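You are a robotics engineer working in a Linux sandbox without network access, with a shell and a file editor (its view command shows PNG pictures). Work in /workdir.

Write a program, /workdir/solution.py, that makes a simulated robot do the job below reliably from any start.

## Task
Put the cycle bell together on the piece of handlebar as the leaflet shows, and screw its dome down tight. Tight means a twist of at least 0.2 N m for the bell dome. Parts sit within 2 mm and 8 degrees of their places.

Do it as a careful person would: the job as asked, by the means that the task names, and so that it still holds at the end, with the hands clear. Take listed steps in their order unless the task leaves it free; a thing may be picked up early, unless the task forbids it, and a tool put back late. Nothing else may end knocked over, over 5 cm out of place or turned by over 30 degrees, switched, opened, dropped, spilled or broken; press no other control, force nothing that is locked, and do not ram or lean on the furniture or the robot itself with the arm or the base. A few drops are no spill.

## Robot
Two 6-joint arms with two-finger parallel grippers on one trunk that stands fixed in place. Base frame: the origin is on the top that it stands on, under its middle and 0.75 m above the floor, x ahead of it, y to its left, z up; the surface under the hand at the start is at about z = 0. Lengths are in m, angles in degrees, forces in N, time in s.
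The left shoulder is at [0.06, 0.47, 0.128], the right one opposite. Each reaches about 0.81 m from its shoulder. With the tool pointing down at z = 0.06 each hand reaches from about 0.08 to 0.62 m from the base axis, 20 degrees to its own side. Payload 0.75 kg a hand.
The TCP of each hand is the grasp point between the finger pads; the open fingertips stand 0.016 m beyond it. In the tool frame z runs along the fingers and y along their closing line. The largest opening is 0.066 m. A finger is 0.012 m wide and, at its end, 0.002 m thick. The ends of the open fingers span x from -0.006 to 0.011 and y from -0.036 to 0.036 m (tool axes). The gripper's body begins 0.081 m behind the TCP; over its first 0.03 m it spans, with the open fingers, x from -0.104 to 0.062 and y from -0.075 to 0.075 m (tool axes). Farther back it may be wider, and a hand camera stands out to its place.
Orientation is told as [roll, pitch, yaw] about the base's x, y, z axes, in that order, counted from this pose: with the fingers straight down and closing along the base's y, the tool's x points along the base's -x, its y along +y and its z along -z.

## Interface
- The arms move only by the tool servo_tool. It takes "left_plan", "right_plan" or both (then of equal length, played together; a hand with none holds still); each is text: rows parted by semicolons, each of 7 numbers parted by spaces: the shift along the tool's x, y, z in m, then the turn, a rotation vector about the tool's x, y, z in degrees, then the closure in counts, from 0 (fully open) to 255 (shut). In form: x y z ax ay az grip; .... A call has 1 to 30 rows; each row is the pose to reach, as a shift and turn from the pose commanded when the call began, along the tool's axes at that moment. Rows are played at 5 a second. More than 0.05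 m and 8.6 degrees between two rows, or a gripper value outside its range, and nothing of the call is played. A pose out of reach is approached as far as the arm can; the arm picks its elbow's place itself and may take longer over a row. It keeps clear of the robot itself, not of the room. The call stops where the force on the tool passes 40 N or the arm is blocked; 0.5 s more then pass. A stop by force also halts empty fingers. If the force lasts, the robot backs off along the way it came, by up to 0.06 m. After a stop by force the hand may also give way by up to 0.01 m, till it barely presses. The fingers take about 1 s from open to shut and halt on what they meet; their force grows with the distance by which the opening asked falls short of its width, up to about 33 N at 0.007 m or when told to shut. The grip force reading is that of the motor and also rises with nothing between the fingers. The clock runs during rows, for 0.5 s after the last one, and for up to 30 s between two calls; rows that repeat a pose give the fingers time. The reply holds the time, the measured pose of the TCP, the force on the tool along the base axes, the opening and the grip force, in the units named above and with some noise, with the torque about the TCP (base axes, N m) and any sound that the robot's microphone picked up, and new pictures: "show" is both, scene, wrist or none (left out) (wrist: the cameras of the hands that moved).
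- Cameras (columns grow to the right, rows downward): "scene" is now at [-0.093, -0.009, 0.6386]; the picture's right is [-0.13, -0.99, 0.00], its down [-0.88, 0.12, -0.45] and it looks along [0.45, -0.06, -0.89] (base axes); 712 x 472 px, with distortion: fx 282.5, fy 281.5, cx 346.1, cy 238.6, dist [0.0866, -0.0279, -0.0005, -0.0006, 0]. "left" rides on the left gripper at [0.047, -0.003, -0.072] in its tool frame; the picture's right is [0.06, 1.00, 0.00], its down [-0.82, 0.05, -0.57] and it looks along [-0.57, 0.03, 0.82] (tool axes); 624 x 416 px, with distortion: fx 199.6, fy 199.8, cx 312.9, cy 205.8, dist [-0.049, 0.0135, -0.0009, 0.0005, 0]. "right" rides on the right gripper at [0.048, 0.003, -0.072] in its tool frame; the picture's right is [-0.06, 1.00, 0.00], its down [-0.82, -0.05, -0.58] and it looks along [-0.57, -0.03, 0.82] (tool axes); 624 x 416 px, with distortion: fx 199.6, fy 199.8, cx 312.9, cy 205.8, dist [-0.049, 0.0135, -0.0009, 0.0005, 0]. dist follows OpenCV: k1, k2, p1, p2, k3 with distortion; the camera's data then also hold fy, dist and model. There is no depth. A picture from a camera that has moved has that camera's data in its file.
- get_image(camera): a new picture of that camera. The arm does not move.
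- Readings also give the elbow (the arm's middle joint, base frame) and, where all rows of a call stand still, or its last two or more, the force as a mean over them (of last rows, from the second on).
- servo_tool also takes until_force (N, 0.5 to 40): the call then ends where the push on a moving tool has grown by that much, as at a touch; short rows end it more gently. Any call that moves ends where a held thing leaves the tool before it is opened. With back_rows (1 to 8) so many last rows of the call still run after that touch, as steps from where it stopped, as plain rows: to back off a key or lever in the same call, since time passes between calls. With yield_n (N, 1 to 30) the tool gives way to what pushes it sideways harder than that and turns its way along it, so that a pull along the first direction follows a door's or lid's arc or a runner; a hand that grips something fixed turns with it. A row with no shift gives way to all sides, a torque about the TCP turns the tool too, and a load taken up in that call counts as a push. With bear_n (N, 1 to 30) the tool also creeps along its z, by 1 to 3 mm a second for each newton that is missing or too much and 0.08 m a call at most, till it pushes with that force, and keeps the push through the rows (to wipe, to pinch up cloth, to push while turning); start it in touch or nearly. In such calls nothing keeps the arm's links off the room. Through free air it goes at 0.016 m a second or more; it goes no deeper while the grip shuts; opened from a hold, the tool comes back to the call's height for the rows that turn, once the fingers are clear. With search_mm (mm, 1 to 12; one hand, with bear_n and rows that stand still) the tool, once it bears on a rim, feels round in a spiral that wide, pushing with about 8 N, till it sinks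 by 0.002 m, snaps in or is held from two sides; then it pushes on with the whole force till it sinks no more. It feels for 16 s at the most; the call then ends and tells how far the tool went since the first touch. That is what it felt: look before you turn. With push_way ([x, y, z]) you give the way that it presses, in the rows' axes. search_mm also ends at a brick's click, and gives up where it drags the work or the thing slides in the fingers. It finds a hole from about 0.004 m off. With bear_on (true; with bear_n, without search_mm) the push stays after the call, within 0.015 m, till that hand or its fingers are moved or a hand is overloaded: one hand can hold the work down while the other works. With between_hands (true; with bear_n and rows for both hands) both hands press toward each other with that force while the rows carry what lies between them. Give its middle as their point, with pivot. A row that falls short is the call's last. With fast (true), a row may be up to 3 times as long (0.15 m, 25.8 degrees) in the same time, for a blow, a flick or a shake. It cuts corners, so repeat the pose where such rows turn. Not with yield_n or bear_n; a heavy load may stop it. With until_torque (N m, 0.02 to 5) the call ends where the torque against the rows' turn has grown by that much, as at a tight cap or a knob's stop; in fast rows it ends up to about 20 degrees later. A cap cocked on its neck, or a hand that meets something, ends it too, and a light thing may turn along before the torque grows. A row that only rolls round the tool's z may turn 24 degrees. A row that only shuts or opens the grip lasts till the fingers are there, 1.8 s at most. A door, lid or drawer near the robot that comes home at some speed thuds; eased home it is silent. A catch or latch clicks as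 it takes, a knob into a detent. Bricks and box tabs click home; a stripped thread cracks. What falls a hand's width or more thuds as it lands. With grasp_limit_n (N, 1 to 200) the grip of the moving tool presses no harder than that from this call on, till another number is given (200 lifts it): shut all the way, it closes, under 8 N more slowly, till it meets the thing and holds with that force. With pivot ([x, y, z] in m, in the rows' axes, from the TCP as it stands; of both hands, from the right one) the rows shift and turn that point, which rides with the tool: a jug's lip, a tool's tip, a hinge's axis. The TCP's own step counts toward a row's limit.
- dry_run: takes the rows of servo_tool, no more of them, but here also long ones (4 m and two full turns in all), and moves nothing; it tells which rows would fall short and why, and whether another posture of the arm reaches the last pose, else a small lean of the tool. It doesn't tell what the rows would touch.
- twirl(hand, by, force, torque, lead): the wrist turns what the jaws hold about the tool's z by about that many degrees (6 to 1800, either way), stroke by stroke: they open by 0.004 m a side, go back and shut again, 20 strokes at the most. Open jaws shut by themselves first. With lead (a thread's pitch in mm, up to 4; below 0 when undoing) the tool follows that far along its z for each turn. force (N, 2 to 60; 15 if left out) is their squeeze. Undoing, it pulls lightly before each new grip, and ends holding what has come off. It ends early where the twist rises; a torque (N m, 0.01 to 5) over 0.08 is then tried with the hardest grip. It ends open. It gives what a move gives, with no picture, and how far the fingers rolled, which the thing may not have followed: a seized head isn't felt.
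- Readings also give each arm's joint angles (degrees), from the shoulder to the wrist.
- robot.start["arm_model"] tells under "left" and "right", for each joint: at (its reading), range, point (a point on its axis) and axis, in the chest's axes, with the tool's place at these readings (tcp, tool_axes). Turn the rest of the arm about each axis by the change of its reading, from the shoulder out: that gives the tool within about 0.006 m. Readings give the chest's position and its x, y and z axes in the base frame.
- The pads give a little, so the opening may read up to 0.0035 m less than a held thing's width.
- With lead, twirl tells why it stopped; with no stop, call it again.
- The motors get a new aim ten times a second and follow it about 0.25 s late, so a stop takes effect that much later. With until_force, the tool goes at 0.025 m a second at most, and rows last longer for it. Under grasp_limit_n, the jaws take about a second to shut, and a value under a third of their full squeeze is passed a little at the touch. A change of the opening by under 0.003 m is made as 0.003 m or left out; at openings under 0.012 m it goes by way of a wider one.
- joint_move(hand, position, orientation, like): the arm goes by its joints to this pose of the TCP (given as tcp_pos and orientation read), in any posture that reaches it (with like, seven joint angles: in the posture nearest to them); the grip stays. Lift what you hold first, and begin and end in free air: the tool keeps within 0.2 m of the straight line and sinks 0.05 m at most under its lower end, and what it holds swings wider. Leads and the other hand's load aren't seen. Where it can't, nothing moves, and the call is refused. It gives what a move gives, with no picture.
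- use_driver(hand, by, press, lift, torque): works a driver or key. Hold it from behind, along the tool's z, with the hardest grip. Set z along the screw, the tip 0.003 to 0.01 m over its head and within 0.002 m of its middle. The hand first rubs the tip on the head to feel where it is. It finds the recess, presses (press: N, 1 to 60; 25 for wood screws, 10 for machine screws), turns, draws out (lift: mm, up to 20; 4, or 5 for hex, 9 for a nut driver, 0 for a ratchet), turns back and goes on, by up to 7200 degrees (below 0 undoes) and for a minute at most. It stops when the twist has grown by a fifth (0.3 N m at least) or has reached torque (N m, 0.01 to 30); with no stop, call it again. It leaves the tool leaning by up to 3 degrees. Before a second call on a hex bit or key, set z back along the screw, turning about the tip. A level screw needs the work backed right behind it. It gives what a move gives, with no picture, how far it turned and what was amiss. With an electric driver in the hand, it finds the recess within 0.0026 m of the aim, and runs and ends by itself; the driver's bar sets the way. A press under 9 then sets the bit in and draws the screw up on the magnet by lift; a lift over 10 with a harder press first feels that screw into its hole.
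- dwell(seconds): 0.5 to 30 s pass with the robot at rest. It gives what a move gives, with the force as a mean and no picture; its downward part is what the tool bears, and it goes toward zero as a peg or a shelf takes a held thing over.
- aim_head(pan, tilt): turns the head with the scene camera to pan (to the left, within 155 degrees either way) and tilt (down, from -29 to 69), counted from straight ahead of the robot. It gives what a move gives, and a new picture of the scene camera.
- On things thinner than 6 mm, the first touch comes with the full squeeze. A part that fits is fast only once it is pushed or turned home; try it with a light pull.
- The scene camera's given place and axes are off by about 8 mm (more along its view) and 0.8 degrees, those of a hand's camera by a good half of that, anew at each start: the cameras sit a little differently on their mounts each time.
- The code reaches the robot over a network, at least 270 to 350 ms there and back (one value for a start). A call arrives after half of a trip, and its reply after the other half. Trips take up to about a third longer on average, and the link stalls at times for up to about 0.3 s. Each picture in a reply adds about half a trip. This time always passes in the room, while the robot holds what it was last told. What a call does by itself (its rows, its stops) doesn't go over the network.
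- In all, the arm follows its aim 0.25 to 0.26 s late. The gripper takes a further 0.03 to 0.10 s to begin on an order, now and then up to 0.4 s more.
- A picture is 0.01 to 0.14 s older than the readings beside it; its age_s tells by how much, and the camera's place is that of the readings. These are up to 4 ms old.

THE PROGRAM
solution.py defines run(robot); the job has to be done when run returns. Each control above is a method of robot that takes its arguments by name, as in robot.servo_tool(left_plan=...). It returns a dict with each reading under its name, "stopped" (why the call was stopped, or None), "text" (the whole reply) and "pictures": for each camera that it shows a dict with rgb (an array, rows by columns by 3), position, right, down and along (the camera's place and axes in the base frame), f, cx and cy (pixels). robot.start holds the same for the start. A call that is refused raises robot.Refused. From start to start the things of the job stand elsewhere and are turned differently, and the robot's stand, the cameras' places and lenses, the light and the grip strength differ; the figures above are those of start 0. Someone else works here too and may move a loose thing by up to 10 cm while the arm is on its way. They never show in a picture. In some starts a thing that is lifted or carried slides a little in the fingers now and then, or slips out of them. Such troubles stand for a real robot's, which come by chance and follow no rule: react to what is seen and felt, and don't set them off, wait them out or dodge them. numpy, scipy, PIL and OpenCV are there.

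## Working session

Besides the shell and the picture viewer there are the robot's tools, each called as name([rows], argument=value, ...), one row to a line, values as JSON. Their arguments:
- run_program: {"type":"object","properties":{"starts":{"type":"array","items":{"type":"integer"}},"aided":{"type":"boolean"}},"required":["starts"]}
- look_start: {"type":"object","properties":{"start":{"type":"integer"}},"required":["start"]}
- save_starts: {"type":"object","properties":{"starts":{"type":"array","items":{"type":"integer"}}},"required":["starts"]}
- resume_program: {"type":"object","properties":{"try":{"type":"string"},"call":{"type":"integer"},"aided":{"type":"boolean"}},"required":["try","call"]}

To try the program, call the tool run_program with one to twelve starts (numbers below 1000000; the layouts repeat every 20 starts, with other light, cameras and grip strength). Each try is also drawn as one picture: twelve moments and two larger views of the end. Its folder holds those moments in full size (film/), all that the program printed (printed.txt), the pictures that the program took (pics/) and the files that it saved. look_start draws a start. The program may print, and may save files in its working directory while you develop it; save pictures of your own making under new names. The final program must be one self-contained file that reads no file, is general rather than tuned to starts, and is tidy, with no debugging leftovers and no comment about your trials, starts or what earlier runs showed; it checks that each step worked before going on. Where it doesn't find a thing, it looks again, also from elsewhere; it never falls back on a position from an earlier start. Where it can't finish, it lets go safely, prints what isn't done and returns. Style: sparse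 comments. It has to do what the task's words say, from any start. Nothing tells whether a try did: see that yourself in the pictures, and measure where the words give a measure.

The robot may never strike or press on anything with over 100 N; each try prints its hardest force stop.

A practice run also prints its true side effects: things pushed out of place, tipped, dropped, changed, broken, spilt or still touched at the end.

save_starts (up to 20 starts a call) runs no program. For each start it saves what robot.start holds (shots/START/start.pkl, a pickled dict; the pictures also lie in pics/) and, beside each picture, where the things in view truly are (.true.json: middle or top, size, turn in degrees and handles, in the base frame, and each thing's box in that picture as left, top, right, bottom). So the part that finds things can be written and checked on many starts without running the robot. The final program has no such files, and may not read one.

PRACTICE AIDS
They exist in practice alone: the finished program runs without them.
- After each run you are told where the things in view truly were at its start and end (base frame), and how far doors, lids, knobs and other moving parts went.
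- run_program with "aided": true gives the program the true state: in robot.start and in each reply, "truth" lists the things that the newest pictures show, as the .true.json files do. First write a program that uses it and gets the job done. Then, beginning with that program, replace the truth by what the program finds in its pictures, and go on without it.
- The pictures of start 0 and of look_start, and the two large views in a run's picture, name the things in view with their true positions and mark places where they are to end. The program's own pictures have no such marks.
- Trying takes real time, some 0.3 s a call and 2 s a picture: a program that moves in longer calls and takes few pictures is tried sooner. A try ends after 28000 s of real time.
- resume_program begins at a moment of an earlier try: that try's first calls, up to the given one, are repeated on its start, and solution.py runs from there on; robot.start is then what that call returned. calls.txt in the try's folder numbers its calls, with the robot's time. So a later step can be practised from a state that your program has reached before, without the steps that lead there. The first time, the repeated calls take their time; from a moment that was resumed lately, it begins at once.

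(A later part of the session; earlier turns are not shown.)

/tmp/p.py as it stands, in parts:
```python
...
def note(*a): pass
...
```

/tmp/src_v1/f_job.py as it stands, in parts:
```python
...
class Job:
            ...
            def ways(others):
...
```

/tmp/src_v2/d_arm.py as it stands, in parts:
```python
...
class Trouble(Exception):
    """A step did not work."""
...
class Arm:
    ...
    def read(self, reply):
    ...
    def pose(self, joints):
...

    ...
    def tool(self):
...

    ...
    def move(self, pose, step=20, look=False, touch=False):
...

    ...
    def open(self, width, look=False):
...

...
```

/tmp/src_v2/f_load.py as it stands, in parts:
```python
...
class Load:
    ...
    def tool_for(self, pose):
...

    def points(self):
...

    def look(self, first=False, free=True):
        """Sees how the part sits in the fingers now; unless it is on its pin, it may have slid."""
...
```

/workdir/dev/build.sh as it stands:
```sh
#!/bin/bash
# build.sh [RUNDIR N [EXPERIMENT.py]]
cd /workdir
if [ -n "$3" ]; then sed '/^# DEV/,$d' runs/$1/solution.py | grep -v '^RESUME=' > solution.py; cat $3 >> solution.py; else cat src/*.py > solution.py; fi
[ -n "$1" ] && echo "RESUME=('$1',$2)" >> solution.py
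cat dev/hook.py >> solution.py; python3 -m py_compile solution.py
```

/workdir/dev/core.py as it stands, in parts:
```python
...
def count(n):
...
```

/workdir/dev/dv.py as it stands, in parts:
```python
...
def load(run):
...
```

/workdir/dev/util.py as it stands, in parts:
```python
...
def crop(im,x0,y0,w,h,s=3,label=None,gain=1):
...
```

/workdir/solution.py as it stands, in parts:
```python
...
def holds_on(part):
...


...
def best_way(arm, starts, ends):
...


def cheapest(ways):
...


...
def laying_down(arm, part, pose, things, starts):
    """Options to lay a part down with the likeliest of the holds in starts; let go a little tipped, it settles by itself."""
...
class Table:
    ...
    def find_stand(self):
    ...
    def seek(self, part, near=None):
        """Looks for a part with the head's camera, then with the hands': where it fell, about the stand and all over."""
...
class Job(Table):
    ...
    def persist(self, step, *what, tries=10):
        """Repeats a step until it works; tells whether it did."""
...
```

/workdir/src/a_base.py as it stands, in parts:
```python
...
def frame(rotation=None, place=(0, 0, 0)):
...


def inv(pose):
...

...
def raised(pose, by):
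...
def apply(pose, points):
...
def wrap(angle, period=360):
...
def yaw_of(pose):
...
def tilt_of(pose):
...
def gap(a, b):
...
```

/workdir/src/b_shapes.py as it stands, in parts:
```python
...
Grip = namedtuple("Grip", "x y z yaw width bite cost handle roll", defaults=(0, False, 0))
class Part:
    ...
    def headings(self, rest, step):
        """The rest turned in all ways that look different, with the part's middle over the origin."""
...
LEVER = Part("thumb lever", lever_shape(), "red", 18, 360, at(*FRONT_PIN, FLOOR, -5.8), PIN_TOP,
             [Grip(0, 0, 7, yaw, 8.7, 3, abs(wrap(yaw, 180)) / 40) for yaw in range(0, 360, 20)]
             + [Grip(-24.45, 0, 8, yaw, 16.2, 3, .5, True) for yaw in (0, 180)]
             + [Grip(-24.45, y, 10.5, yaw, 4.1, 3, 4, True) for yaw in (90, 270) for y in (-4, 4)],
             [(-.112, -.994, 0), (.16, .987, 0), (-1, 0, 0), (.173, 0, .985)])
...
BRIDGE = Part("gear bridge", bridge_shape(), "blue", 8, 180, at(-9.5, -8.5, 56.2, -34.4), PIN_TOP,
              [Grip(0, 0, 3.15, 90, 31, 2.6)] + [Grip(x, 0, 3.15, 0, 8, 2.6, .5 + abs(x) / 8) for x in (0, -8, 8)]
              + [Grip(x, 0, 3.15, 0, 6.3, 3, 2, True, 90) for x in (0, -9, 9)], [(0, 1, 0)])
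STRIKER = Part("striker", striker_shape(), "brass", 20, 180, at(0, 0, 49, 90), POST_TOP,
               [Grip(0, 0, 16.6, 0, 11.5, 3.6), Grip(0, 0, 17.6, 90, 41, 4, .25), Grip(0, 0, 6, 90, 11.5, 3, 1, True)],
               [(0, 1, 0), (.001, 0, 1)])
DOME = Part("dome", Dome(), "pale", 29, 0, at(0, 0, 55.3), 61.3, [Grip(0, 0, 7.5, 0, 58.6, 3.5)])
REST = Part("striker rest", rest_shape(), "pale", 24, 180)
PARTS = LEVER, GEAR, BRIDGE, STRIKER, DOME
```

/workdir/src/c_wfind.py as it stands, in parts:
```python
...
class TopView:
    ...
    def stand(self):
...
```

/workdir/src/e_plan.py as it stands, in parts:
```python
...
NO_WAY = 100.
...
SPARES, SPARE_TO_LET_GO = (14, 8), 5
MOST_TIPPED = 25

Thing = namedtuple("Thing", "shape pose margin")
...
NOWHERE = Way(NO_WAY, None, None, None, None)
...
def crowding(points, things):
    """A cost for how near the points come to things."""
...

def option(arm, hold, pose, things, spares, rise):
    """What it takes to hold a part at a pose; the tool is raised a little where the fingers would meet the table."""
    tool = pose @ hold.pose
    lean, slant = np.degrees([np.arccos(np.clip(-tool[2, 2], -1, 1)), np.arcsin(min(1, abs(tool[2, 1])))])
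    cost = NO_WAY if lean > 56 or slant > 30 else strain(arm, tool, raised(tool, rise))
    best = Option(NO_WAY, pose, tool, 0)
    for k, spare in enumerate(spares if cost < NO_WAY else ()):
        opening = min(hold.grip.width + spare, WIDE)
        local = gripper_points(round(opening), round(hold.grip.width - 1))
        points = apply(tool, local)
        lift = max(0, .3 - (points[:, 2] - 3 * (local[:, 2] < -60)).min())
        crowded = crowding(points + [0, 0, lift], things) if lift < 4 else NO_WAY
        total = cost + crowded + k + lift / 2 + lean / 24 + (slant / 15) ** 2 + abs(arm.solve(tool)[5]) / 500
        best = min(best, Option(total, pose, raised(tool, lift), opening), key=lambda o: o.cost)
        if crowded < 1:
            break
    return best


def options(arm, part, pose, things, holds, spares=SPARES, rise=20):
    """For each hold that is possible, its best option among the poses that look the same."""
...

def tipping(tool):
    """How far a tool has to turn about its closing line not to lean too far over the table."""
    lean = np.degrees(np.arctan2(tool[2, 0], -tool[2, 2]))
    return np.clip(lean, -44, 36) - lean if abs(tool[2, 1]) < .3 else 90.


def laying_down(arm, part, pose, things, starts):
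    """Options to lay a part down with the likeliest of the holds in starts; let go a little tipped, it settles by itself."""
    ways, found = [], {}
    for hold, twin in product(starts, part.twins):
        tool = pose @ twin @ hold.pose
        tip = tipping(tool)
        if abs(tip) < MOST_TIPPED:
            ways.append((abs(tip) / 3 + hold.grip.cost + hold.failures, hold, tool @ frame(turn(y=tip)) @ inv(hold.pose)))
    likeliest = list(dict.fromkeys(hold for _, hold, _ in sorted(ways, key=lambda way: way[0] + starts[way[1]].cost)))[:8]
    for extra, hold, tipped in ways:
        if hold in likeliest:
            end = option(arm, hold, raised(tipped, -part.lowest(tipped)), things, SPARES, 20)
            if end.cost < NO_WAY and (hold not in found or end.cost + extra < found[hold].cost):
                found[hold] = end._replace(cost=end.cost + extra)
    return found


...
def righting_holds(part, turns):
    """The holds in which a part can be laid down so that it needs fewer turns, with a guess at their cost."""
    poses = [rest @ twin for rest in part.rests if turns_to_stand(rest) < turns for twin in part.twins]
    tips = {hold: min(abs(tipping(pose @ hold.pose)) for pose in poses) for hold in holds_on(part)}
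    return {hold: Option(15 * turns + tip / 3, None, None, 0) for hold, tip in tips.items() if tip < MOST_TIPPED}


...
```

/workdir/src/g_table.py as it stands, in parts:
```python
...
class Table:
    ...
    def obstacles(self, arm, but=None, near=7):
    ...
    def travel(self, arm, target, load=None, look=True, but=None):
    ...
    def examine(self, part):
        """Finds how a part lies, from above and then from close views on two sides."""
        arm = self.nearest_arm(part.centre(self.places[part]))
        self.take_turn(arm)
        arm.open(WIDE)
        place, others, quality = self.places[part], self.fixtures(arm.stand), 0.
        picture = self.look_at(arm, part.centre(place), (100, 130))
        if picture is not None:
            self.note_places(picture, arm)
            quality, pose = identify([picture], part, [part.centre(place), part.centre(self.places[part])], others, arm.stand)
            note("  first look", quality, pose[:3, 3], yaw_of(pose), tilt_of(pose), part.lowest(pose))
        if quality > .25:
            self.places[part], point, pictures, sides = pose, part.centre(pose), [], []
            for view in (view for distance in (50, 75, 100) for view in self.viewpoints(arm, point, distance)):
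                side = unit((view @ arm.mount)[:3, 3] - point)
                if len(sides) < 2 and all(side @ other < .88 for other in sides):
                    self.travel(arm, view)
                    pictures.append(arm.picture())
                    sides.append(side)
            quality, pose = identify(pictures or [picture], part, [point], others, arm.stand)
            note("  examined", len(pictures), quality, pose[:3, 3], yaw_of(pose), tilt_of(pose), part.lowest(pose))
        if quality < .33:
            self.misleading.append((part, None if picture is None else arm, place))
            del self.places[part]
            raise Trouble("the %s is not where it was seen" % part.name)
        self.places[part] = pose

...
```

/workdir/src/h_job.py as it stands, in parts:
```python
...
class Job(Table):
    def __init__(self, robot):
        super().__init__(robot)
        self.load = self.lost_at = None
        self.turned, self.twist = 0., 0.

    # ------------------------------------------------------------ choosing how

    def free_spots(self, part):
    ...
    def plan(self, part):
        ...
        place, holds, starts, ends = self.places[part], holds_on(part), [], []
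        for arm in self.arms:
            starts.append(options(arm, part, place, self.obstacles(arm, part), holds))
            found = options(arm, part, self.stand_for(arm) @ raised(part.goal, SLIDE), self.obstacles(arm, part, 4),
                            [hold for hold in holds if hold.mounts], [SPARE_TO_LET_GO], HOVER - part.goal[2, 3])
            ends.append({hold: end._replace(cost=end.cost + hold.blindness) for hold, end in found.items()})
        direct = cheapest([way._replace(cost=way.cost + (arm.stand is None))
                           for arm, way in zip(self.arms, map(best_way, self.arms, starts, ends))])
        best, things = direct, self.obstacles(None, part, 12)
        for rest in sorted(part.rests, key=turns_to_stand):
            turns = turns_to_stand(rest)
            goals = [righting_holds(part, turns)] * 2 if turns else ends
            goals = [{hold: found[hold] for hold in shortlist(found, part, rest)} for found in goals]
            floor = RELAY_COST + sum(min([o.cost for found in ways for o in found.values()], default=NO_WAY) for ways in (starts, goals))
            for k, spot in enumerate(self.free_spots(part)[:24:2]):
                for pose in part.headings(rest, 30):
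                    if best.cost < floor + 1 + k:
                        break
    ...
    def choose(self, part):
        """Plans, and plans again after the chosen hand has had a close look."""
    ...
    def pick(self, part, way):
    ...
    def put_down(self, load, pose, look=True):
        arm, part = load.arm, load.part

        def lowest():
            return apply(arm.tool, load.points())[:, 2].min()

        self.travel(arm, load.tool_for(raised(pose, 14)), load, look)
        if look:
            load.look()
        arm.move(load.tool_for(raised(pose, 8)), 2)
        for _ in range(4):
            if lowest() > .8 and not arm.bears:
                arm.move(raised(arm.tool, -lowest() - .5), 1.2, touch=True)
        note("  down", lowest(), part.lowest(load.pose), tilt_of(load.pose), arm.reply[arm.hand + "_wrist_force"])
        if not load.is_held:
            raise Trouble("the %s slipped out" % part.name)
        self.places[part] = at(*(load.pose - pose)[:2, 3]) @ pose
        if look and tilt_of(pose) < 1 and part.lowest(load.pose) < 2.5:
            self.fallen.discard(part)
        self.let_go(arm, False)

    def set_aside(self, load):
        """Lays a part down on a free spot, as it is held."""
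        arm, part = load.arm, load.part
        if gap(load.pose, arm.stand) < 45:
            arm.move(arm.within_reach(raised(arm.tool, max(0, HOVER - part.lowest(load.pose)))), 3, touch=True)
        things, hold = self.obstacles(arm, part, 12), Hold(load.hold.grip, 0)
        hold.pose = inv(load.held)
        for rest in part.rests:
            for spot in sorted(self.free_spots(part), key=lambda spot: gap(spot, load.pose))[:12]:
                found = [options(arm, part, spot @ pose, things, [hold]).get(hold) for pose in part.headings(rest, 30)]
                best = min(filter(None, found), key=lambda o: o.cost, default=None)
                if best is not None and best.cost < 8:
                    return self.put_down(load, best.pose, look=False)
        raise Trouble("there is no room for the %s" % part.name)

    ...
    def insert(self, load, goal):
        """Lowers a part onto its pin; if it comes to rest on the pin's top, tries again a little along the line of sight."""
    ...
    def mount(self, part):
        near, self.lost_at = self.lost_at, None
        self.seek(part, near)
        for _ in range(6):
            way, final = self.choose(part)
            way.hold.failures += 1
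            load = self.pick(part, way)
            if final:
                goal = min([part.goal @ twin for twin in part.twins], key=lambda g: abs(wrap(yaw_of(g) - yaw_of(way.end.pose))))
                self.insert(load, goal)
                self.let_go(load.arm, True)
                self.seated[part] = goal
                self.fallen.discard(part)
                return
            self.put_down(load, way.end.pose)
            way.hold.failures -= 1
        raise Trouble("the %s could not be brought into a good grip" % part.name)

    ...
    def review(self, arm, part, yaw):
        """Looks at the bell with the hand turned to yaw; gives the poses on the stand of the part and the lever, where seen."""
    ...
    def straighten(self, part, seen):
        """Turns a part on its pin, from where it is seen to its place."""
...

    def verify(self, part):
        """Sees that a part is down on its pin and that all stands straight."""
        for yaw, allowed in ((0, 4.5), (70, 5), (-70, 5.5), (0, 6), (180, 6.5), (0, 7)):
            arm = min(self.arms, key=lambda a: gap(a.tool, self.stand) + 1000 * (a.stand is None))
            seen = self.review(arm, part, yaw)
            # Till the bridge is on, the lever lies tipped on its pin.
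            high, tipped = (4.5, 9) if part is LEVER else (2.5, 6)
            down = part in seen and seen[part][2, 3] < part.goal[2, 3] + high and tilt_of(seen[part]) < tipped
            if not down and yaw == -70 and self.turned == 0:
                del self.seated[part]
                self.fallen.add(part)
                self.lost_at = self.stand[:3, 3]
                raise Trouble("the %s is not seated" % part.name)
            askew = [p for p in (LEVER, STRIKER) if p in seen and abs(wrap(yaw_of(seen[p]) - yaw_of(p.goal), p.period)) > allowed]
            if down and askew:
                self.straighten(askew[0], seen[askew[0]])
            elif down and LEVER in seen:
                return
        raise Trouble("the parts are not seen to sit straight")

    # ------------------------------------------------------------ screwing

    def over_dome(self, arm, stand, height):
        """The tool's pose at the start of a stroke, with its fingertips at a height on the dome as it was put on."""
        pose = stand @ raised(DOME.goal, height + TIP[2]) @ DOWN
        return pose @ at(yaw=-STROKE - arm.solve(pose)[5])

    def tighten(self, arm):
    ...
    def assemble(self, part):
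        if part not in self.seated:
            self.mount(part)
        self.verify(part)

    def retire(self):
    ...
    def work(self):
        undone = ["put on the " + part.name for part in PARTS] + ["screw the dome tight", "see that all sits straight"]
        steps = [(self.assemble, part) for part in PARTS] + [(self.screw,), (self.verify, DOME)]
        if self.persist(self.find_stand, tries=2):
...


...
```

```bash
cd /workdir && dev/build.sh && for s in 206 230 222 225; do grep -n "examined\|first look\|=====" runs/025_start$s/notes.txt | grep -A2 "bridge" | head -12; echo; done; cat dev/dv.py | head -40
```

```text
141:[134] ===== assemble gear bridge
156:[154] ===== assemble gear bridge
162:[159]   first look 0.96 [ 404.25 -136.5    -0.5 ] 6.59 0.13 -0.51
163:[162]   examined 2 0.91 [ 404.2  -136.63   -0.71] -173.40 0.12 -0.72

96:[92] ===== assemble gear bridge
114:[112] ===== assemble gear bridge
120:[118]   first look 0.92 [112.33 -95.56  -0.44] 30.47 0.12 -0.46
121:[121]   examined 2 0.95 [111.75 -94.44  -1.51] 31.11 12.14 -2.65

127:[96] ===== assemble gear bridge
142:[114] ===== assemble gear bridge
149:[118]   first look 0.84 [260.43 -96.68  -0.18] 3.64 0.11 -0.19
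150:[120]   examined 2 0.94 [260.01 -95.68  -1.09] 3.93 11.07 -1.92

125:[92] ===== assemble gear bridge
146:[119] ===== assemble gear bridge
152:[125]   first look 0.97 [206.71 -11.31  -0.44] 39.24 0.07 -0.44
153:[128]   examined 2 0.94 [206.35 -11.51  -1.02] 39.33 0.91 -1.08

import sys,glob,pickle,json
sys.path.insert(0,'/workdir/dev')
for f in sorted(glob.glob('/workdir/src/*.py')): exec(compile(open(f).read(),f,'exec'),globals())
from util import sheet,crop,views,grid
np.set_printoptions(precision=2,suppress=True,linewidth=220)
def note(*a): print(*[('%.2f'%x if isinstance(x,float) else x) for x in a])
def load(run):
    s,l=pickle.load(open(glob.glob(f'/workdir/runs/{run}/log.pkl')[0],'rb'))
    for _,_,r in l:
        for p in r.get('pictures',{}).values():
            if p['rgb'].ndim<3: p['rgb']=cv2.imdecode(p['rgb'],1)
    return s,l
def draw(pic,items,centre,w=120,h=100,s=4,label=None,reach=None):
    u=pic.pixels(np.array(centre,float)).astype(int); x0=int(np.clip(u[0]-w//2,0,pic.rgb.shape[1]-w)); y0=int(np.clip(u[1]-h//2,0,pic.rgb.shape[0]-h))
    im=crop(np.clip(pic.rgb,0,255).astype('uint8'),x0,y0,w,h,s,label,1.15)
    for (shape,pose),col in zip(items,((0,255,0),(255,255,0),(0,255,255),(255,0,255))*3):
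        for p in pic.outline(shape,pose)[1]: cv2.circle(im,tuple(np.round((p-[x0,y0]+.5)*s*8-4).astype(int).tolist()),5,col,-1,cv2.LINE_AA,3)
        if reach:
            m=pic.match(shape,pose,reach)
            for p in m[1][m[3]>0]: cv2.circle(im,tuple(np.round((p-[x0,y0]+.5)*s*8-4).astype(int).tolist()),5,(255,0,255),-1,cv2.LINE_AA,3)
    return im
def read_tool(r,h): return frame(Rotation.from_euler('xyz',r[h+'_orientation'],degrees=True).as_matrix(),np.array(r[h+'_tcp_pos'])*1000)@DOWN
NAMES={'red thumb lever':'lever','cream gear wheel':'gear','blue gear bridge':'bridge','bell striker':'striker','bell dome':'dome','striker rest':'rest','bell leaflet':'leaflet'}
def truth(k):
    out={}
    for c in ('left','right','scene'):
        for t in json.load(open(f'/workdir/shots/{k%20}/pics/000_{c}.true.json'))['things']:
            if t['name'] in NAMES: out[NAMES[t['name']]]=(np.array(t['centre'])*1000,t['yaw'])
    return out
def scene_of(k):
    s,l=load('01[12]_start%d'%(20+k))
    return Picture([r for _,_,r in l if 'scene' in r.get('pictures',{})][-1]['pictures']['scene'])
def true_poses(k):
    t=truth(k); out={}
    for n,(c,y) in t.items(): out[n]=at(c[0],c[1],0,y)
    if 'lever' in out: out['lever']=out['lever']@at(0,5,0,84.4)
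    return out
def drop_views():
    out=[]
    for run in sorted(glob.glob('/workdir/runs/016_*')):
```

```bash
cd /workdir && cat > /tmp/br.py <<'E'
import sys; sys.path.insert(0,'/workdir/dev')
from dv import *
ims=[]
for s,c,pt in ((206,162,(404,-136.6,3)),(230,121,(112,-95,3)),(222,120,(260,-96,3)),(225,128,(206,-11.5,3))):
    st,l=load('025_start%d'%s)
    k=0
    for i in range(c-1,c-6,-1):
        r=l[i][2]
        for h,p in r.get('pictures',{}).items():
            if h=='scene' or k>=2: continue
            rgb=p['rgb'].astype(float)
            b=(rgb[...,2]-rgb[...,0]>60)
            b[:100]=0;b[330:]=0;b[:,:240]=0;b[:,390:]=0
            ys,xs=np.nonzero(b)
            cx,cy=int(np.median(xs)),int(np.median(ys))
            tr=[t for t in r.get('truth',[]) if 'bridge' in t['name']]
            ims.append(crop(p['rgb'],cx-35,cy-30,70,60,5,'%d %d t%s'%(s,i+1,tr[0].get('tilt') if tr else '?'),1.15)); k+=1
import cv2
o=np.vstack([np.hstack(ims[:4]),np.hstack(ims[4:8])])
cv2.imwrite('/tmp/br.png',o[...,::-1])
E
python3 /tmp/br.py
```

```text
(no output)
```

View /tmp/br.png

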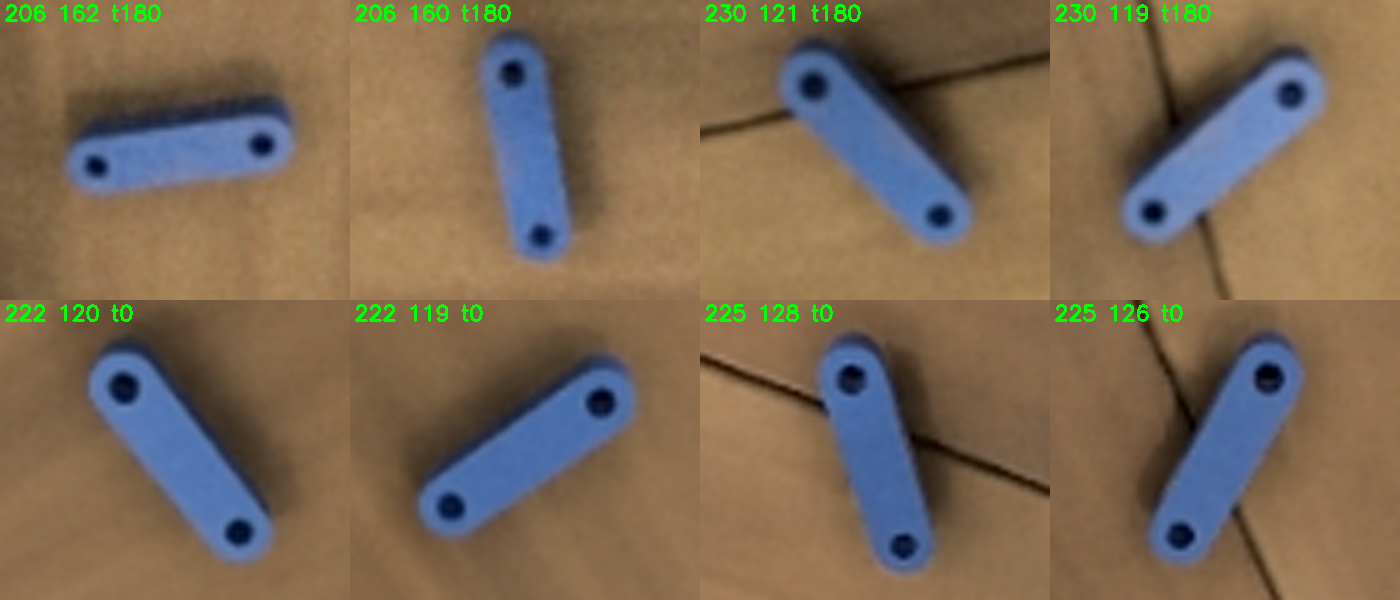

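```bash
cd /workdir && cp -r src /tmp/src_v3 && python3 - <<'E'
import re
p='src/h_job.py'; s=open(p).read()
def rep(a,b):
    global s
    assert s.count(a)==1,(s.count(a),a)
    s=s.replace(a,b)
rep("""        self.turned, self.twist = 0., 0.
""","""        self.turned, self.twist = 0., 0.
        # Whether the bell has been checked since anything last came near it.
        self.checked = True
""")
rep("""        best, things = direct, self.obstacles(None, part, 12)
""","""        # What fell onto the bell is taken off first, so that the parts under it can be checked.
        best = direct if self.checked or place[2, 3] < 35 else NOWHERE
        things = self.obstacles(None, part, 12)
""")
rep("""            way, final = self.choose(part)
            way.hold.failures += 1
            load = self.pick(part, way)
            if final:
""","""            way, final = self.choose(part)
            if final and not self.checked:
                self.verify()
                way, final = self.choose(part)
            way.hold.failures += 1
            load = self.pick(part, way)
            if final:
                self.checked = False
""")
a=s.index("    def verify(self, part):"); b=s.index("    # ------------------------------------------------------------ screwing")
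s=s[:a]+'''    def verify(self):
        """Sees that the part last put on is down on its pin and that all stands straight."""
        part, down = PARTS[len(self.seated) - 1], False
        # The lever lies tipped on its pin till the bridge is on, and the height of the flat bridge is hard to see.
        high, tipped = (4.5, 9) if part in (LEVER, BRIDGE) else (2.5, 6)
        for yaw, allowed in ((0, 4.5), (70, 5), (-70, 5.5), (0, 6), (180, 6.5), (0, 7)):
            arm = min(self.arms, key=lambda a: gap(a.tool, self.stand) + 1000 * (a.stand is None))
            seen = self.review(arm, part, yaw)
            down = down or part in seen and seen[part][2, 3] < part.goal[2, 3] + high and tilt_of(seen[part]) < tipped
            if not down and yaw == -70 and self.turned == 0:
                del self.seated[part]
                self.fallen.add(part)
                self.lost_at = self.stand[:3, 3]
                raise Trouble("the %s is not seated" % part.name)
            askew = [p for p in (LEVER, STRIKER) if p in seen and abs(wrap(yaw_of(seen[p]) - yaw_of(p.goal), p.period)) > allowed]
            if down and askew:
                self.straighten(askew[0], seen[askew[0]])
            elif down and part in seen and LEVER in seen:
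                self.checked = True
                return
        raise Trouble("the parts are not seen to sit straight")

'''+s[b:]
rep("""        near, self.lost_at = self.lost_at, None
""","""        near, self.lost_at = self.lost_at, None
        self.checked = self.checked and near is None or not self.seated
""")
rep("""        if part not in self.seated:
            self.mount(part)
        self.verify(part)
""","""        while part not in self.seated:
            self.mount(PARTS[len(self.seated)])
        self.verify()
""")
rep("(self.verify, DOME)]","(self.verify,)]")
open(p,'w').write(s)
p='src/g_table.py'; s=open(p).read()
rep("if quality < .33:","if quality < .4:")
open(p,'w').write(s)
E
dev/build.sh; grep -n "DROP" -A45 runs/025_start224/notes.txt | tail -90 | cut -c1-170
```

```text
133-[117]   sees gear bridge 0.80 [440.74 -59.71  -0.01] 73.91 0.00 moved inf
134-[120]   sees gear bridge 0.61 [443.5  -61.24  -0.05] 80.06 0.00 moved 3.15
135-[120]   sees striker 0.59 [481.29  86.38  -0.02] 28.35 0.00 moved 3.49
136-[120]   first look 0.98 [443.61 -61.17  -0.5 ] 80.12 0.10 -0.51
137-[123]   examined 2 0.74 [444.25 -61.06  -0.95] 79.79 0.52 -0.99
138-[123]  plan right RELAY to tilt 0 7.17 (0, 0, 3.15, 90, 31, 2.6, 0, False, 0) lean 0 open 45 costs 0.51 0.02 [125.   0.]
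139-[126]   refit [ 0.01 -0.49 -0.06] 0.12 0.96 at [444.26 -61.55  -1.01]
140-[127]   refit [-0.35 -0.04  0.04] 0.05 0.96 at [443.91 -61.59  -0.97]
141-[128]   at [ 0.25  0.11 -0.97] [1.1, 1.0, 1.3]
142-[130]    held [-0.26 -0.03 -0.4  -0.21  0.53 -0.06] 0.94 loose [-0.28 -0.03 -0.34 -0.2   0.97 -0.05] 0.94
143-[130]   width 29.80 24.90 miss [-0.17 -0.03 -1.56]
144-[131]    held [ 0.04 -0.   -0.02  0.    0.41  0.13] 0.93 loose [-0.   -0.02  0.09  0.04  1.5   0.16] 0.93
145-[133]    held [-0.1  -0.03  0.13  0.01  0.1   0.09] 0.91 loose [-0.24 -0.04  0.42  0.08  0.76  0.14] 0.91
146-[135]   down -0.21 0.08 0.22 [0.3, 1.5, 9.6]
147-[138]  plan left final 2.65 (0, 0, 3.15, 90, 31, 2.6, 0, False, 0) lean 0 open 45 costs 0.02 2.63 [367.83  24.16]
148-[143]   sees gear bridge 0.90 [125.81  -1.18  -0.03] -179.98 0.00 moved 1.08
149-[143]  plan left final 2.65 (0, 0, 3.15, 90, 31, 2.6, 0, False, 0) lean 0 open 45 costs 0.02 2.63 [367.83  24.16]
150-[145]   refit [-0.09  0.14 -0.34] -0.10 0.95 at [125.72  -1.04  -0.37]
151-[146]   refit [ 0.02  0.09 -0.31] 0.10 0.95 at [125.75  -0.95  -0.68]
152-[147]   at [ 1.99 -0.64  0.57] [0.2, -0.2, 1.6]
153-[148]   at [ 1.71 -0.35 -0.6 ] [2.5, -4.6, 2.3]
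154-[149]   at [-0.92  0.26 -0.22] [0.0, 2.5, -0.4]
155-[151]    held [ 0.18  0.02 -0.73  0.11  0.4  -0.2 ] 0.91 loose [ 0.28  0.02 -0.91  0.08  0.7  -0.22] 0.91
156-[151]   width 29.80 24.90 miss [-0.5   0.02 -0.85]
157-[152]    held [ 0.07  0.05 -0.03 -0.01  0.23  0.04] 0.87 loose [ 0.09  0.05 -0.06 -0.03  0.78  0.03] 0.87
158-[154]    held [-0.   -0.06  0.1  -0.04  0.27 -0.08] 0.84 loose [-0.17 -0.03  0.43 -0.21  1.95 -0.24] 0.87
159-[154]    sight [-0.66  0.22  0.1  -0.06 -0.04 -0.01] 0.76 271.67
160-[154]   offset [-0.69 -2.82 35.71] [ 0.69  0.22 -0.28] over entry 28.91 [3.2, -3.9, 1.3]
161-[155]    held [-0.01 -0.02  0.06 -0.04  0.12  0.5 ] 0.81 loose [-0.11 -0.01  0.25 -0.15  0.92  0.42] 0.81
162-[155]    sight [-0.32 -0.16 -0.09 -0.03 -0.09 -0.01] 0.77 247.51
163-[155]   offset [-0.19  1.68 12.8 ] [ 0.11 -0.29 -0.61] over entry 6.00 [-3.5, 7.4, -0.7]
164-[156]    held [ 0.04 -0.05  0.02 -0.04  0.11  0.51] 0.80 loose [ 0.01 -0.05  0.07 -0.1   0.78  0.44] 0.82
165-[156]    sight [-0.4  -0.02 -0.23 -0.03 -0.07  0.  ] 0.76 243.30
166-[156]   offset [ 0.69 -0.79 15.  ] [ 0.11  0.3  -0.15] over entry 8.20 [-5.2, 7.2, 0.1]
167-[157]    held [ 0.03 -0.04  0.04 -0.04  0.13  0.46] 0.83 loose [-0.03 -0.03  0.16 -0.12  0.97  0.37] 0.83
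168-[157]    sight [-0.45  0.15 -0.12 -0.07 -0.05  0.  ] 0.77 242.77
169-[157]   offset [-1.56  0.14 12.93] [-0.06 -0.21 -0.09] over entry 6.13 [0.9, -1.1, 1.7]
170-[158]    held [-0.   -0.03  0.03 -0.05  0.1   0.51] 0.82 loose [-0.07 -0.01  0.17 -0.15  0.71  0.43] 0.82
171-[158]    sight [-0.48  0.1  -0.12  0.   -0.07 -0.  ] 0.76 241.21
172-[158]   offset [ 0.12 -0.23 11.56] [0.05 0.02 0.17] over entry 4.76 [-2.2, 2.4, 1.0]
173-[159]    held [ 0.   -0.04  0.01 -0.04  0.28  0.35] 0.77 loose [-0.06 -0.02  0.15 -0.1   1.65  0.28] 0.80
174-[159]    sight [-0.49 -0.12 -0.12 -0.04 -0.05  0.07] 0.77 234.23
175-[159]   offset [ 0.83 -0.56  6.9 ] [0.02 0.31 0.16] over entry 0.10 [0.4, -1.0, 14.8]
--
314:[260] DROP dome [331.34  -3.41  96.65] stand [377.02  32.99]
315-[262] TROUBLE the left hand was stopped on its way
316-[265] ===== assemble dome
317-[268]   sees dome 0.73 [313.78 -80.98  -0.02] 0.29 0.00 moved inf
318-[268]   sees striker rest 0.95 [ 338.69 -174.83   -0.02] 88.78 0.01 moved 6.64
319-[270]   sees dome 0.60 [301.16 -73.43  -0.03] 0.28 0.00 moved 14.71
320-[270]   sees striker rest 0.88 [ 341.55 -177.4    -0.17] 92.31 0.01 moved 3.85
321-[270]   first look 0.62 [301.17 -73.3   -0.33] 0.84 0.05 -0.35
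322-[272]   examined 2 0.16 [295.6  -83.26  -0.08] -1.76 9.31 -4.81
323-[272] TROUBLE the dome is not where it was seen
324-[274] ===== assemble dome
325-[277]   sees dome 0.53 [385.68 -97.69  -0.01] 0.21 0.00 moved inf
326-[277]   sees striker rest 0.95 [ 338.69 -174.78   -0.02] 89.07 0.01 moved 3.88
327-[279]   sees dome 0.55 [375.19 -94.89   0.02] 2.24 0.00 moved 10.85
328-[279]   sees striker rest 0.28 [ 339.72 -180.23    0.  ] 92.14 0.00 moved 5.55
329-[279]   first look 0.67 [372.43 -97.07  10.15] -0.48 4.38 7.95
330-[281]   examined 2 0.53 [371.02 -88.04  -1.78] 2.84 0.24 -1.90
331-[281]  plan right final 1.02 (0, 0, 7.5, 0, 58.6, 3.5, 0, False, 0) lean -12 open 65.60 costs 0.51 0.51 [377.02  32.99]
332-[283]   refit [10.88 -4.15  1.77] -0.68 0.62 at [381.9  -92.18  -0.01]
333-[284]   refit [0.12 6.07 1.07] -0.20 0.26 at [382.01 -86.12   1.05]
334-[284] TROUBLE the dome has moved
335-[286] ===== assemble dome
336-[288]   sees dome 0.55 [ 370.99 -115.65    0.01] -0.56 0.00 moved 27.62
337-[288]   sees striker rest 0.95 [ 338.74 -174.78   -0.02] 89.05 0.01 moved 5.54
338-[290]   sees dome 0.66 [373.   -90.51   0.03] -0.56 0.00 moved 25.22
339-[290]   sees striker rest 0.93 [ 339.12 -178.67    0.13] 92.46 0.00 moved 3.91
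340-[290]   first look 0.86 [367.73 -92.8   11.88] 2.84 25.04 -0.47
341-[292]   examined 2 0.39 [367.94 -86.22  -1.92] 6.30 0.36 -2.10
342-[292]  plan right final 1.40 (0, 0, 7.5, 0, 58.6, 3.5, 0, False, 0) lean 12 open 65.60 costs 0.65 0.75 [377.02  32.99]
343-[295]   refit [ 1.11 -8.44 -0.77] 0.34 0.55 at [369.05 -94.66  -2.68]
344-[296]   refit [ 1.05 -5.85  1.  ] 0.20 0.19 at [ 370.1  -100.51   -1.68]
345-[296] TROUBLE the dome has moved
346-[298] ===== assemble dome
347-[301]   sees dome 0.69 [378.4  -84.68   0.  ] 0.00 0.00 moved 10.57
348-[301]   sees striker rest 0.94 [ 338.79 -174.79   -0.02] 89.11 0.01 moved 3.90
349-[303]   sees dome 0.60 [372.19 -80.28  -0.01] 4.37 0.00 moved 7.61
350-[303]   first look 0.59 [372.29 -80.27  -0.06] 4.87 0.03 -0.08
351-[305]   examined 2 0.30 [372.6  -80.05  -0.24] 3.37 0.30 -0.39
352-[305] TROUBLE the dome is not where it was seen
353-[307] ===== assemble dome
354-[310]   sees dome 0.33 [353.77 -65.38  -0.  ] -0.14 0.00 moved inf
355-[313]   sees striker rest 0.19 [ 336.3 -172.6   -0. ] 2.44 0.00 moved 3.29
356-[313]   first look 0.32 [345.69 -72.12   1.9 ] 0.26 6.55 -1.42
357-[315]   examined 2 0.33 [367.26 -78.15   0.3 ] -0.21 0.07 0.27
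358-[315]  plan right final 2.35 (0, 0, 7.5, 0, 58.6, 3.5, 0, False, 0) lean 24 open 65.60 costs 1.15 1.20 [377.02  32.99]
359-[318]   refit [-0.48 -9.55  1.  ] -0.87 0.52 at [366.79 -87.7    1.3 ]
```

```bash
cd /workdir && cat > /tmp/dm.py <<'E'
import sys; sys.path.insert(0,'/workdir/dev')
from dv import *
st,l=load('025_start224')
ims=[]
for i,(n,k,r) in enumerate(l):
    if i<259: continue
    tr=[t for t in r.get('truth',[]) if t['name']=='bell dome']
    if tr and r.get('pictures'):
        t=tr[0]; 
        if i<345: print(i+1,round(r['t']),list(r['pictures']),np.array(t['centre'])*1000,t.get('tilt'),t['yaw'],end=' | ')
        if i+1 in (270,271,272,279,280,281,283,284):
            h=list(r['pictures'])[0]; ims.append(crop(r['pictures'][h]['rgb'],162,60,300,270,1,'%d t%s'%(i+1,t.get('tilt')),1.15))
cv2.imwrite('/tmp/dm.png',np.vstack([np.hstack(ims[:4]),np.hstack(ims[4:8])])[...,::-1])
E
python3 /tmp/dm.py
```

```text
268 791 ['scene'] [299. -83.  15.] 180 -124.0 | 270 799 ['right'] [299. -83.  15.] 180 -124.0 | 271 803 ['right'] [368. -99.  15.] 180 -124.0 | 272 808 ['right'] [368. -99.  15.] 180 -124.0 | 277 823 ['scene'] [368. -99.  15.] 180 -124.0 | 279 831 ['right'] [368. -99.  15.] 180 -124.0 | 280 834 ['right'] [368. -99.  15.] 180 -124.0 | 281 839 ['right'] [368. -99.  15.] 180 -124.0 | 283 847 ['right'] [368. -99.  15.] 180 -124.0 | 284 849 ['right'] [ 375. -101.   22.] 140 -121.0 | 288 860 ['scene'] [366. -97.  15.] 180 -119.0 | 290 867 ['right'] [366. -97.  15.] 180 -119.0 | 291 871 ['right'] [366. -97.  15.] 180 -119.0 | 292 876 ['right'] [366. -97.  15.] 180 -119.0 | 295 888 ['right'] [366. -97.  15.] 180 -119.0 | 296 890 ['right'] [ 363. -103.   25.] 128 -119.0 | 301 902 ['scene'] [369. -89.  15.] 180 -118.0 | 303 910 ['right'] [369. -89.  15.]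 180 -118.0 | 304 913 ['right'] [369. -89.  15.] 180 -118.0 | 305 919 ['right'] [369. -89.  15.] 180 -118.0 | 310 934 ['scene'] [369. -89.  15.] 180 -118.0 | 313 943 ['right'] [369. -89.  15.] 180 -118.0 | 314 946 ['right'] [369. -89.  15.] 180 -118.0 | 315 952 ['right'] [369. -89.  15.] 180 -118.0 | 318 964 ['right'] [369. -89.  15.] 180 -118.0 | 319 966 ['right'] [369. -89.  15.] 180 -118.0 | 323 974 ['right'] [365. -92.  15.] 179 -118.0 | 324 976 ['right'] [371. -97.  27.] 180 -118.0 | 327 992 ['right'] [375.  29.  94.] 176 94.0 | 328 994 ['right'] [375.  31.  98.] 175 79.0 | 329 997 ['right'] [375.  30.  94.] 175 78.0 | 330 1000 ['right'] [376.  28.  94.] 171 75.0 | 341 1027 ['scene'] [262.  31.  15.] 180 39.0 | 344 1038 ['left'] [262.  31.  15.] 180 39.0 | 345 1041 ['left'] [262.  31.  15.] 180 39.0 | 
```

View /tmp/dm.png

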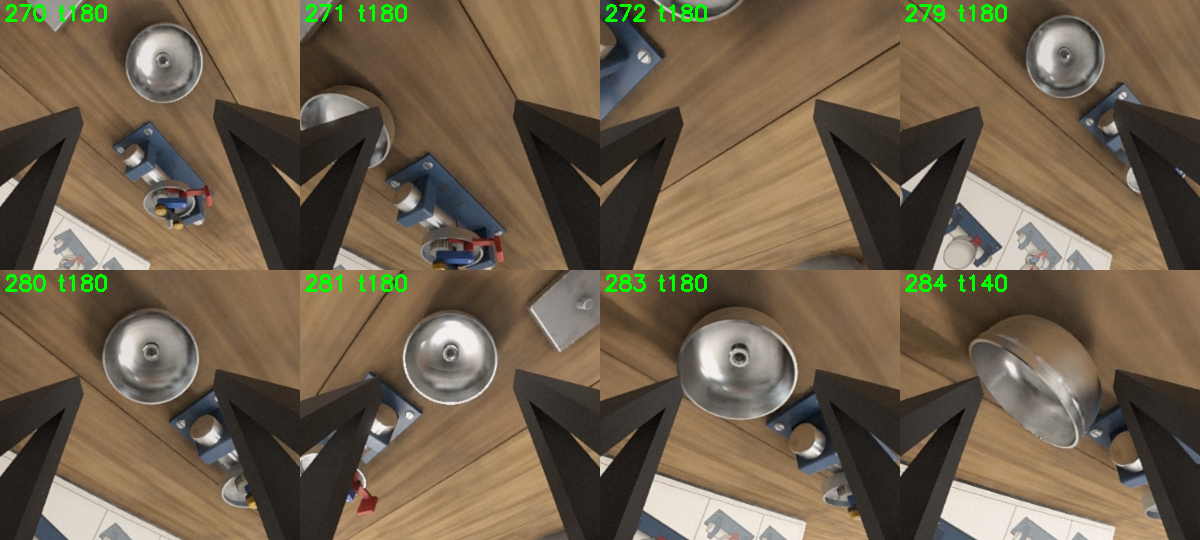

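```bash
cd /workdir && python3 - <<'E'
def edit(p,*pairs):
    s=open(p).read()
    for a,b in pairs:
        assert s.count(a)==1,(s.count(a),a)
        s=s.replace(a,b)
    open(p,'w').write(s)
edit('src/b_shapes.py',("[Grip(0, 0, 7.5, 0, 58.6, 3.5)])","[Grip(0, 0, 7.5, 0, 58.6, 3.5)], [(.001, 0, 1)])"))
edit('src/e_plan.py',
("MOST_TIPPED = 25\n",""),
('''def option(arm, hold, pose, things, spares, rise):
    """What it takes to hold a part at a pose; the tool is raised a little where the fingers would meet the table."""
''','''def clearance(tool, points):
    """How far points in the tool's frame may sink toward the table, which the gripper's body is not to touch."""
    return (apply(tool, points)[:, 2] - (points[:, 2] < -60) * (3 if tool[2, 2] < -.5 else 8)).min()


def option(arm, hold, pose, things, spares, rise, falls=False):
    """What it takes to hold a part at a pose; the tool is raised where it would meet the table, and far if the part may fall."""
    most_lean, most_lift = (85, 45) if falls else (56, 4)
'''),
("lean > 56 or","lean > most_lean or"),
("""        points = apply(tool, local)
        lift = max(0, .3 - (points[:, 2] - 3 * (local[:, 2] < -60)).min())
        crowded = crowding(points + [0, 0, lift], things) if lift < 4 else NO_WAY
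""","""        lift = max(0, .3 - clearance(tool, local))
        crowded = crowding(apply(raised(tool, lift), local), things) if lift < most_lift else NO_WAY
"""),
('''def tipping(tool):
    """How far a tool has to turn about its closing line not to lean too far over the table."""
    lean = np.degrees(np.arctan2(tool[2, 0], -tool[2, 2]))
    return np.clip(lean, -44, 36) - lean if abs(tool[2, 1]) < .3 else 90.
''','''def tipping(tool, part=None):
    """How far a tool has to turn about its closing line not to lean too far over the table; inf if a part would not settle from there.
    The dome settles from a steep tilt, so a nearly level hand can let it fall upright."""
    most_lean, most_tipped = (82, 55) if part is DOME else (44, 25)
    lean = np.degrees(np.arctan2(tool[2, 0], -tool[2, 2]))
    tip = np.clip(lean, -most_lean, 36) - lean
    return tip if abs(tool[2, 1]) < .3 and abs(tip) < most_tipped else np.inf
'''),
("""        tip = tipping(tool)
        if abs(tip) < MOST_TIPPED:
""","""        tip = tipping(tool, part)
        if tip < np.inf:
"""),
("things, SPARES, 20)\n            if end.cost","things, SPARES, 20, part is DOME)\n            if end.cost"),
("abs(tipping(pose @ hold.pose)) for","abs(tipping(pose @ hold.pose, part)) for"),
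("if tip < MOST_TIPPED}","if tip < np.inf}"),
)
edit('src/h_job.py',
("""        arm, part = load.arm, load.part

        def lowest():
            return apply(arm.tool, load.points())[:, 2].min()

        self.travel(arm, load.tool_for(raised(pose, 14)), load, look)
        if look:
            load.look()
        arm.move(load.tool_for(raised(pose, 8)), 2)
        for _ in range(4):
            if lowest() > .8 and not arm.bears:
                arm.move(raised(arm.tool, -lowest() - .5), 1.2, touch=True)
        note("  down", lowest(),""","""        arm, part = load.arm, load.part

        def over(tool, height):
            return raised(tool, height - clearance(tool, load.points()))

        self.travel(arm, over(load.tool_for(pose), 14), load, look)
        if look:
            load.look()
        arm.move(over(load.tool_for(pose), 8), 2)
        for _ in range(4):
            if clearance(arm.tool, load.points()) > .8 and not arm.bears:
                arm.move(over(arm.tool, -.5), 1.2, touch=True)
        note("  down", clearance(arm.tool, load.points()),"""),
("""        hold.pose = inv(load.held)
        for rest in part.rests:
            for spot in sorted(self.free_spots(part), key=lambda spot: gap(spot, load.pose))[:12]:
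                found = [options(arm, part, spot @ pose, things, [hold]).get(hold) for pose in part.headings(rest, 30)]
                best = min(filter(None, found), key=lambda o: o.cost, default=None)
                if best is not None and best.cost < 8:
                    return self.put_down(load, best.pose, look=False)
""","""        hold.pose, tipped = inv(load.held), frame(load.pose[:3, :3])
        spots = sorted(self.free_spots(part), key=lambda spot: gap(spot, load.pose))[:12]
        for rest, falls in [(rest, False) for rest in part.rests] + [(raised(tipped, -part.lowest(tipped)), True)]:
            for spot in spots:
                poses = product(part.headings(rest, 30), part.twins)
                best = min((option(arm, hold, spot @ pose @ twin, things, SPARES, 20, falls) for pose, twin in poses), key=lambda o: o.cost)
                if best.cost < (NO_WAY if falls else 7):
                    return self.put_down(load, best.pose, look=False)
"""))
E
cat /tmp/q.py; cat /tmp/p.py
```

```text
exec(open('/tmp/p.py').read().split("def one")[0])
def chain(J,q):
    s=''
    for it in range(5):
        try: w,fin=J.plan(q)
        except Trouble: return s+'NONE'
        s+='%s%.0f g%d%s l%d'%(w.arm.hand[0].upper(),w.cost,w.hold.grip.yaw,'h'*w.hold.grip.handle+'r'*(w.hold.grip.roll>0),w.hold.lean); w.arm.stand=J.stand
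        if fin: return s
        p=w.end.pose; rest=max([r@t for r in q.rests for t in q.twins],key=lambda r:r[2,:3]@p[2,:3]); ax=np.cross(p[:3,:3]@rest[2,:3],[0,0,1.])
        c=q.centre(p); p2=frame(turn(*unit(ax)*np.degrees(np.arcsin(min(1,np.linalg.norm(ax))))))@p; p2=at(*(c-q.centre(p2))[:2])@p2
        J.places[q]=raised(p2,-q.lowest(p2)); s+=' >t%d(%d) '%(tilt_of(p2),tilt_of(p))
    return s+'LOOP'
def one(a):
    qi,ri,seed=a; rng=np.random.default_rng(seed*100+qi*10+ri); k=rng.integers(20); J=job(k); q=PARTS[qi]; t0=time.time()
    for o in PARTS[:qi]: del J.places[o]; J.seated[o]=o.goal
    while True:
        p=at(*(J.places[q][:2,3]+rng.normal(0,40,2)),0,rng.uniform(0,360))@q.rests[ri]
        if min(t.shape.distance(apply(inv(t.pose)@p,q.shape.skin)) for t in J.obstacles(None,q))>0: break
    J.places[q]=p; rel=(p-J.stand)[:2,3]
    return '%s t%d (%d,%d) rel(%d,%d): %s %.0fs'%(q.name[:7],tilt_of(p),*p[:2,3],*rel,chain(J,q),time.time()-t0)
if __name__=='__main__':
    print([len(holds_on(p)) for p in PARTS])
    with Pool(2) as Q: print('\n'.join(Q.map(one,[(qi,ri,s) for qi in range(4) for ri in range(1,len(PARTS[qi].rests)) for s in range(4)],1)))
exec(open('/workdir/dev/dv.py').read())
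import time,types
from multiprocessing import Pool
P=dict(lever=LEVER,gear=GEAR,bridge=BRIDGE,striker=STRIKER,dome=DOME,rest=REST)
SY=[-20,30,30,-20,30,30,-70,30,30,-20,-20,30,-20,30,-70,30,-120,-20,30,30]
def note(*a): pass
def job(k):
    t=true_poses(k)
    J=Job(types.SimpleNamespace(start=pickle.load(open(f'shots/{k}/start.pkl','rb'))))
    J.stand=at(t['rest'][0,3]+40,SY[k]); J.leaflet=t['leaflet']@at(0,-96,0,90); J.places={q:t[n] for n,q in P.items()}
    return J
def chain(J,q):
    s=''
    for it in range(4):
        try: w,fin=J.plan(q)
        except Trouble: s+='NONE'; break
        s+='%s%.1f g%d%s l%d'%(w.arm.hand[0].upper(),w.cost,w.hold.grip.yaw,'h'*w.hold.grip.handle,w.hold.lean); w.arm.stand=J.stand
        if fin: break
        J.places[q]=w.end.pose; s+=' >t%d '%tilt_of(w.end.pose)
    return s
def one(k):
    t0=time.time(); J=job(k); s='%2d'%k
    for q in PARTS:
        s+=' | '+chain(J,q); del J.places[q]; J.seated[q]=q.goal
    return s+' %.0fs'%(time.time()-t0)
if __name__=='__main__':
    print([len(holds_on(p)) for p in PARTS])
    with Pool(2) as Q: print('\n'.join(Q.map(one,range(20))))
```

```bash
cd /workdir && sed 's/for qi in range(4) for ri/for qi in (4,) for ri/; s/for s in range(4)\]/for s in range(10)]/' /tmp/q.py > /tmp/q4.py && OMP_NUM_THREADS=1 timeout 550 python3 /tmp/q4.py
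```

```text
[276, 30, 210, 77, 30]
dome t179 (265,-43) rel(-59,-73): R42 g0 l-132 >t0(49) R1 g0 l0 14s
dome t179 (253,-56) rel(-121,-86): R42 g0 l-132 >t0(49) R1 g0 l-12 12s
dome t179 (443,208) rel(68,178): L42 g0 l-132 >t0(50) L0 g0 l0 11s
dome t179 (44,-197) rel(-230,-227): R42 g0 l-132 >t0(49) L1 g0 l0 12s
dome t179 (-6,195) rel(-231,165): L42 g0 l-132 >t0(49) L0 g0 l0 10s
dome t179 (342,-330) rel(67,-260): R42 g0 l-132 >t0(49) R0 g0 l0 10s
dome t179 (215,62) rel(-109,32): L42 g0 l-132 >t0(49) L0 g0 l0 14s
dome t179 (-56,-162) rel(-281,-142): R42 g0 l-132 >t0(49) L1 g0 l0 13s
dome t179 (258,-10) rel(-116,9): L42 g0 l-132 >t0(50) L1 g0 l-12 13s
dome t179 (165,-129) rel(-109,-109): R42 g0 l-132 >t0(49) L1 g0 l0 11s
```

```bash
cd /workdir && cat > dev/flip.py <<'E'

def _flip(self):
    self.find_stand(); self.seek(DOME); self.choose(DOME)
    place=self.places[DOME]; ways=[]
    things=self.obstacles(None,DOME,12)
    for arm in self.arms:
        st=options(arm,DOME,place,self.obstacles(arm,DOME),[h for h in holds_on(DOME) if abs(h.lean) in (36,48)])
        for spot in self.free_spots(DOME)[:24:2]:
            for pose in DOME.headings(DOME.rests[1],90):
                ways.append(best_way(arm,st,laying_down(arm,DOME,spot@pose,things,st)))
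    way=cheapest(ways); note('UPSET',way.cost,way.hold.lean,tilt_of(way.end.pose))
    self.put_down(self.pick(DOME,way),way.end.pose)
    del self.places[DOME]; self.fallen.add(DOME)
def _right(self):
    self.seek(DOME)
    for _ in range(6):
        way,final=self.choose(DOME)
        if final: note('UPRIGHT'); return
        way.hold.failures+=1
        self.put_down(self.pick(DOME,way),way.end.pose); way.hold.failures-=1
    raise Trouble('loop')
def _work(self):
    self.persist(self.flip,tries=3) and self.persist(self.right); self.persist(self.retire)
Job.flip=_flip; Job.right=_right; Job.work=_work
E
dev/build.sh; cat dev/flip.py >> solution.py
```

```text
(no output)
```

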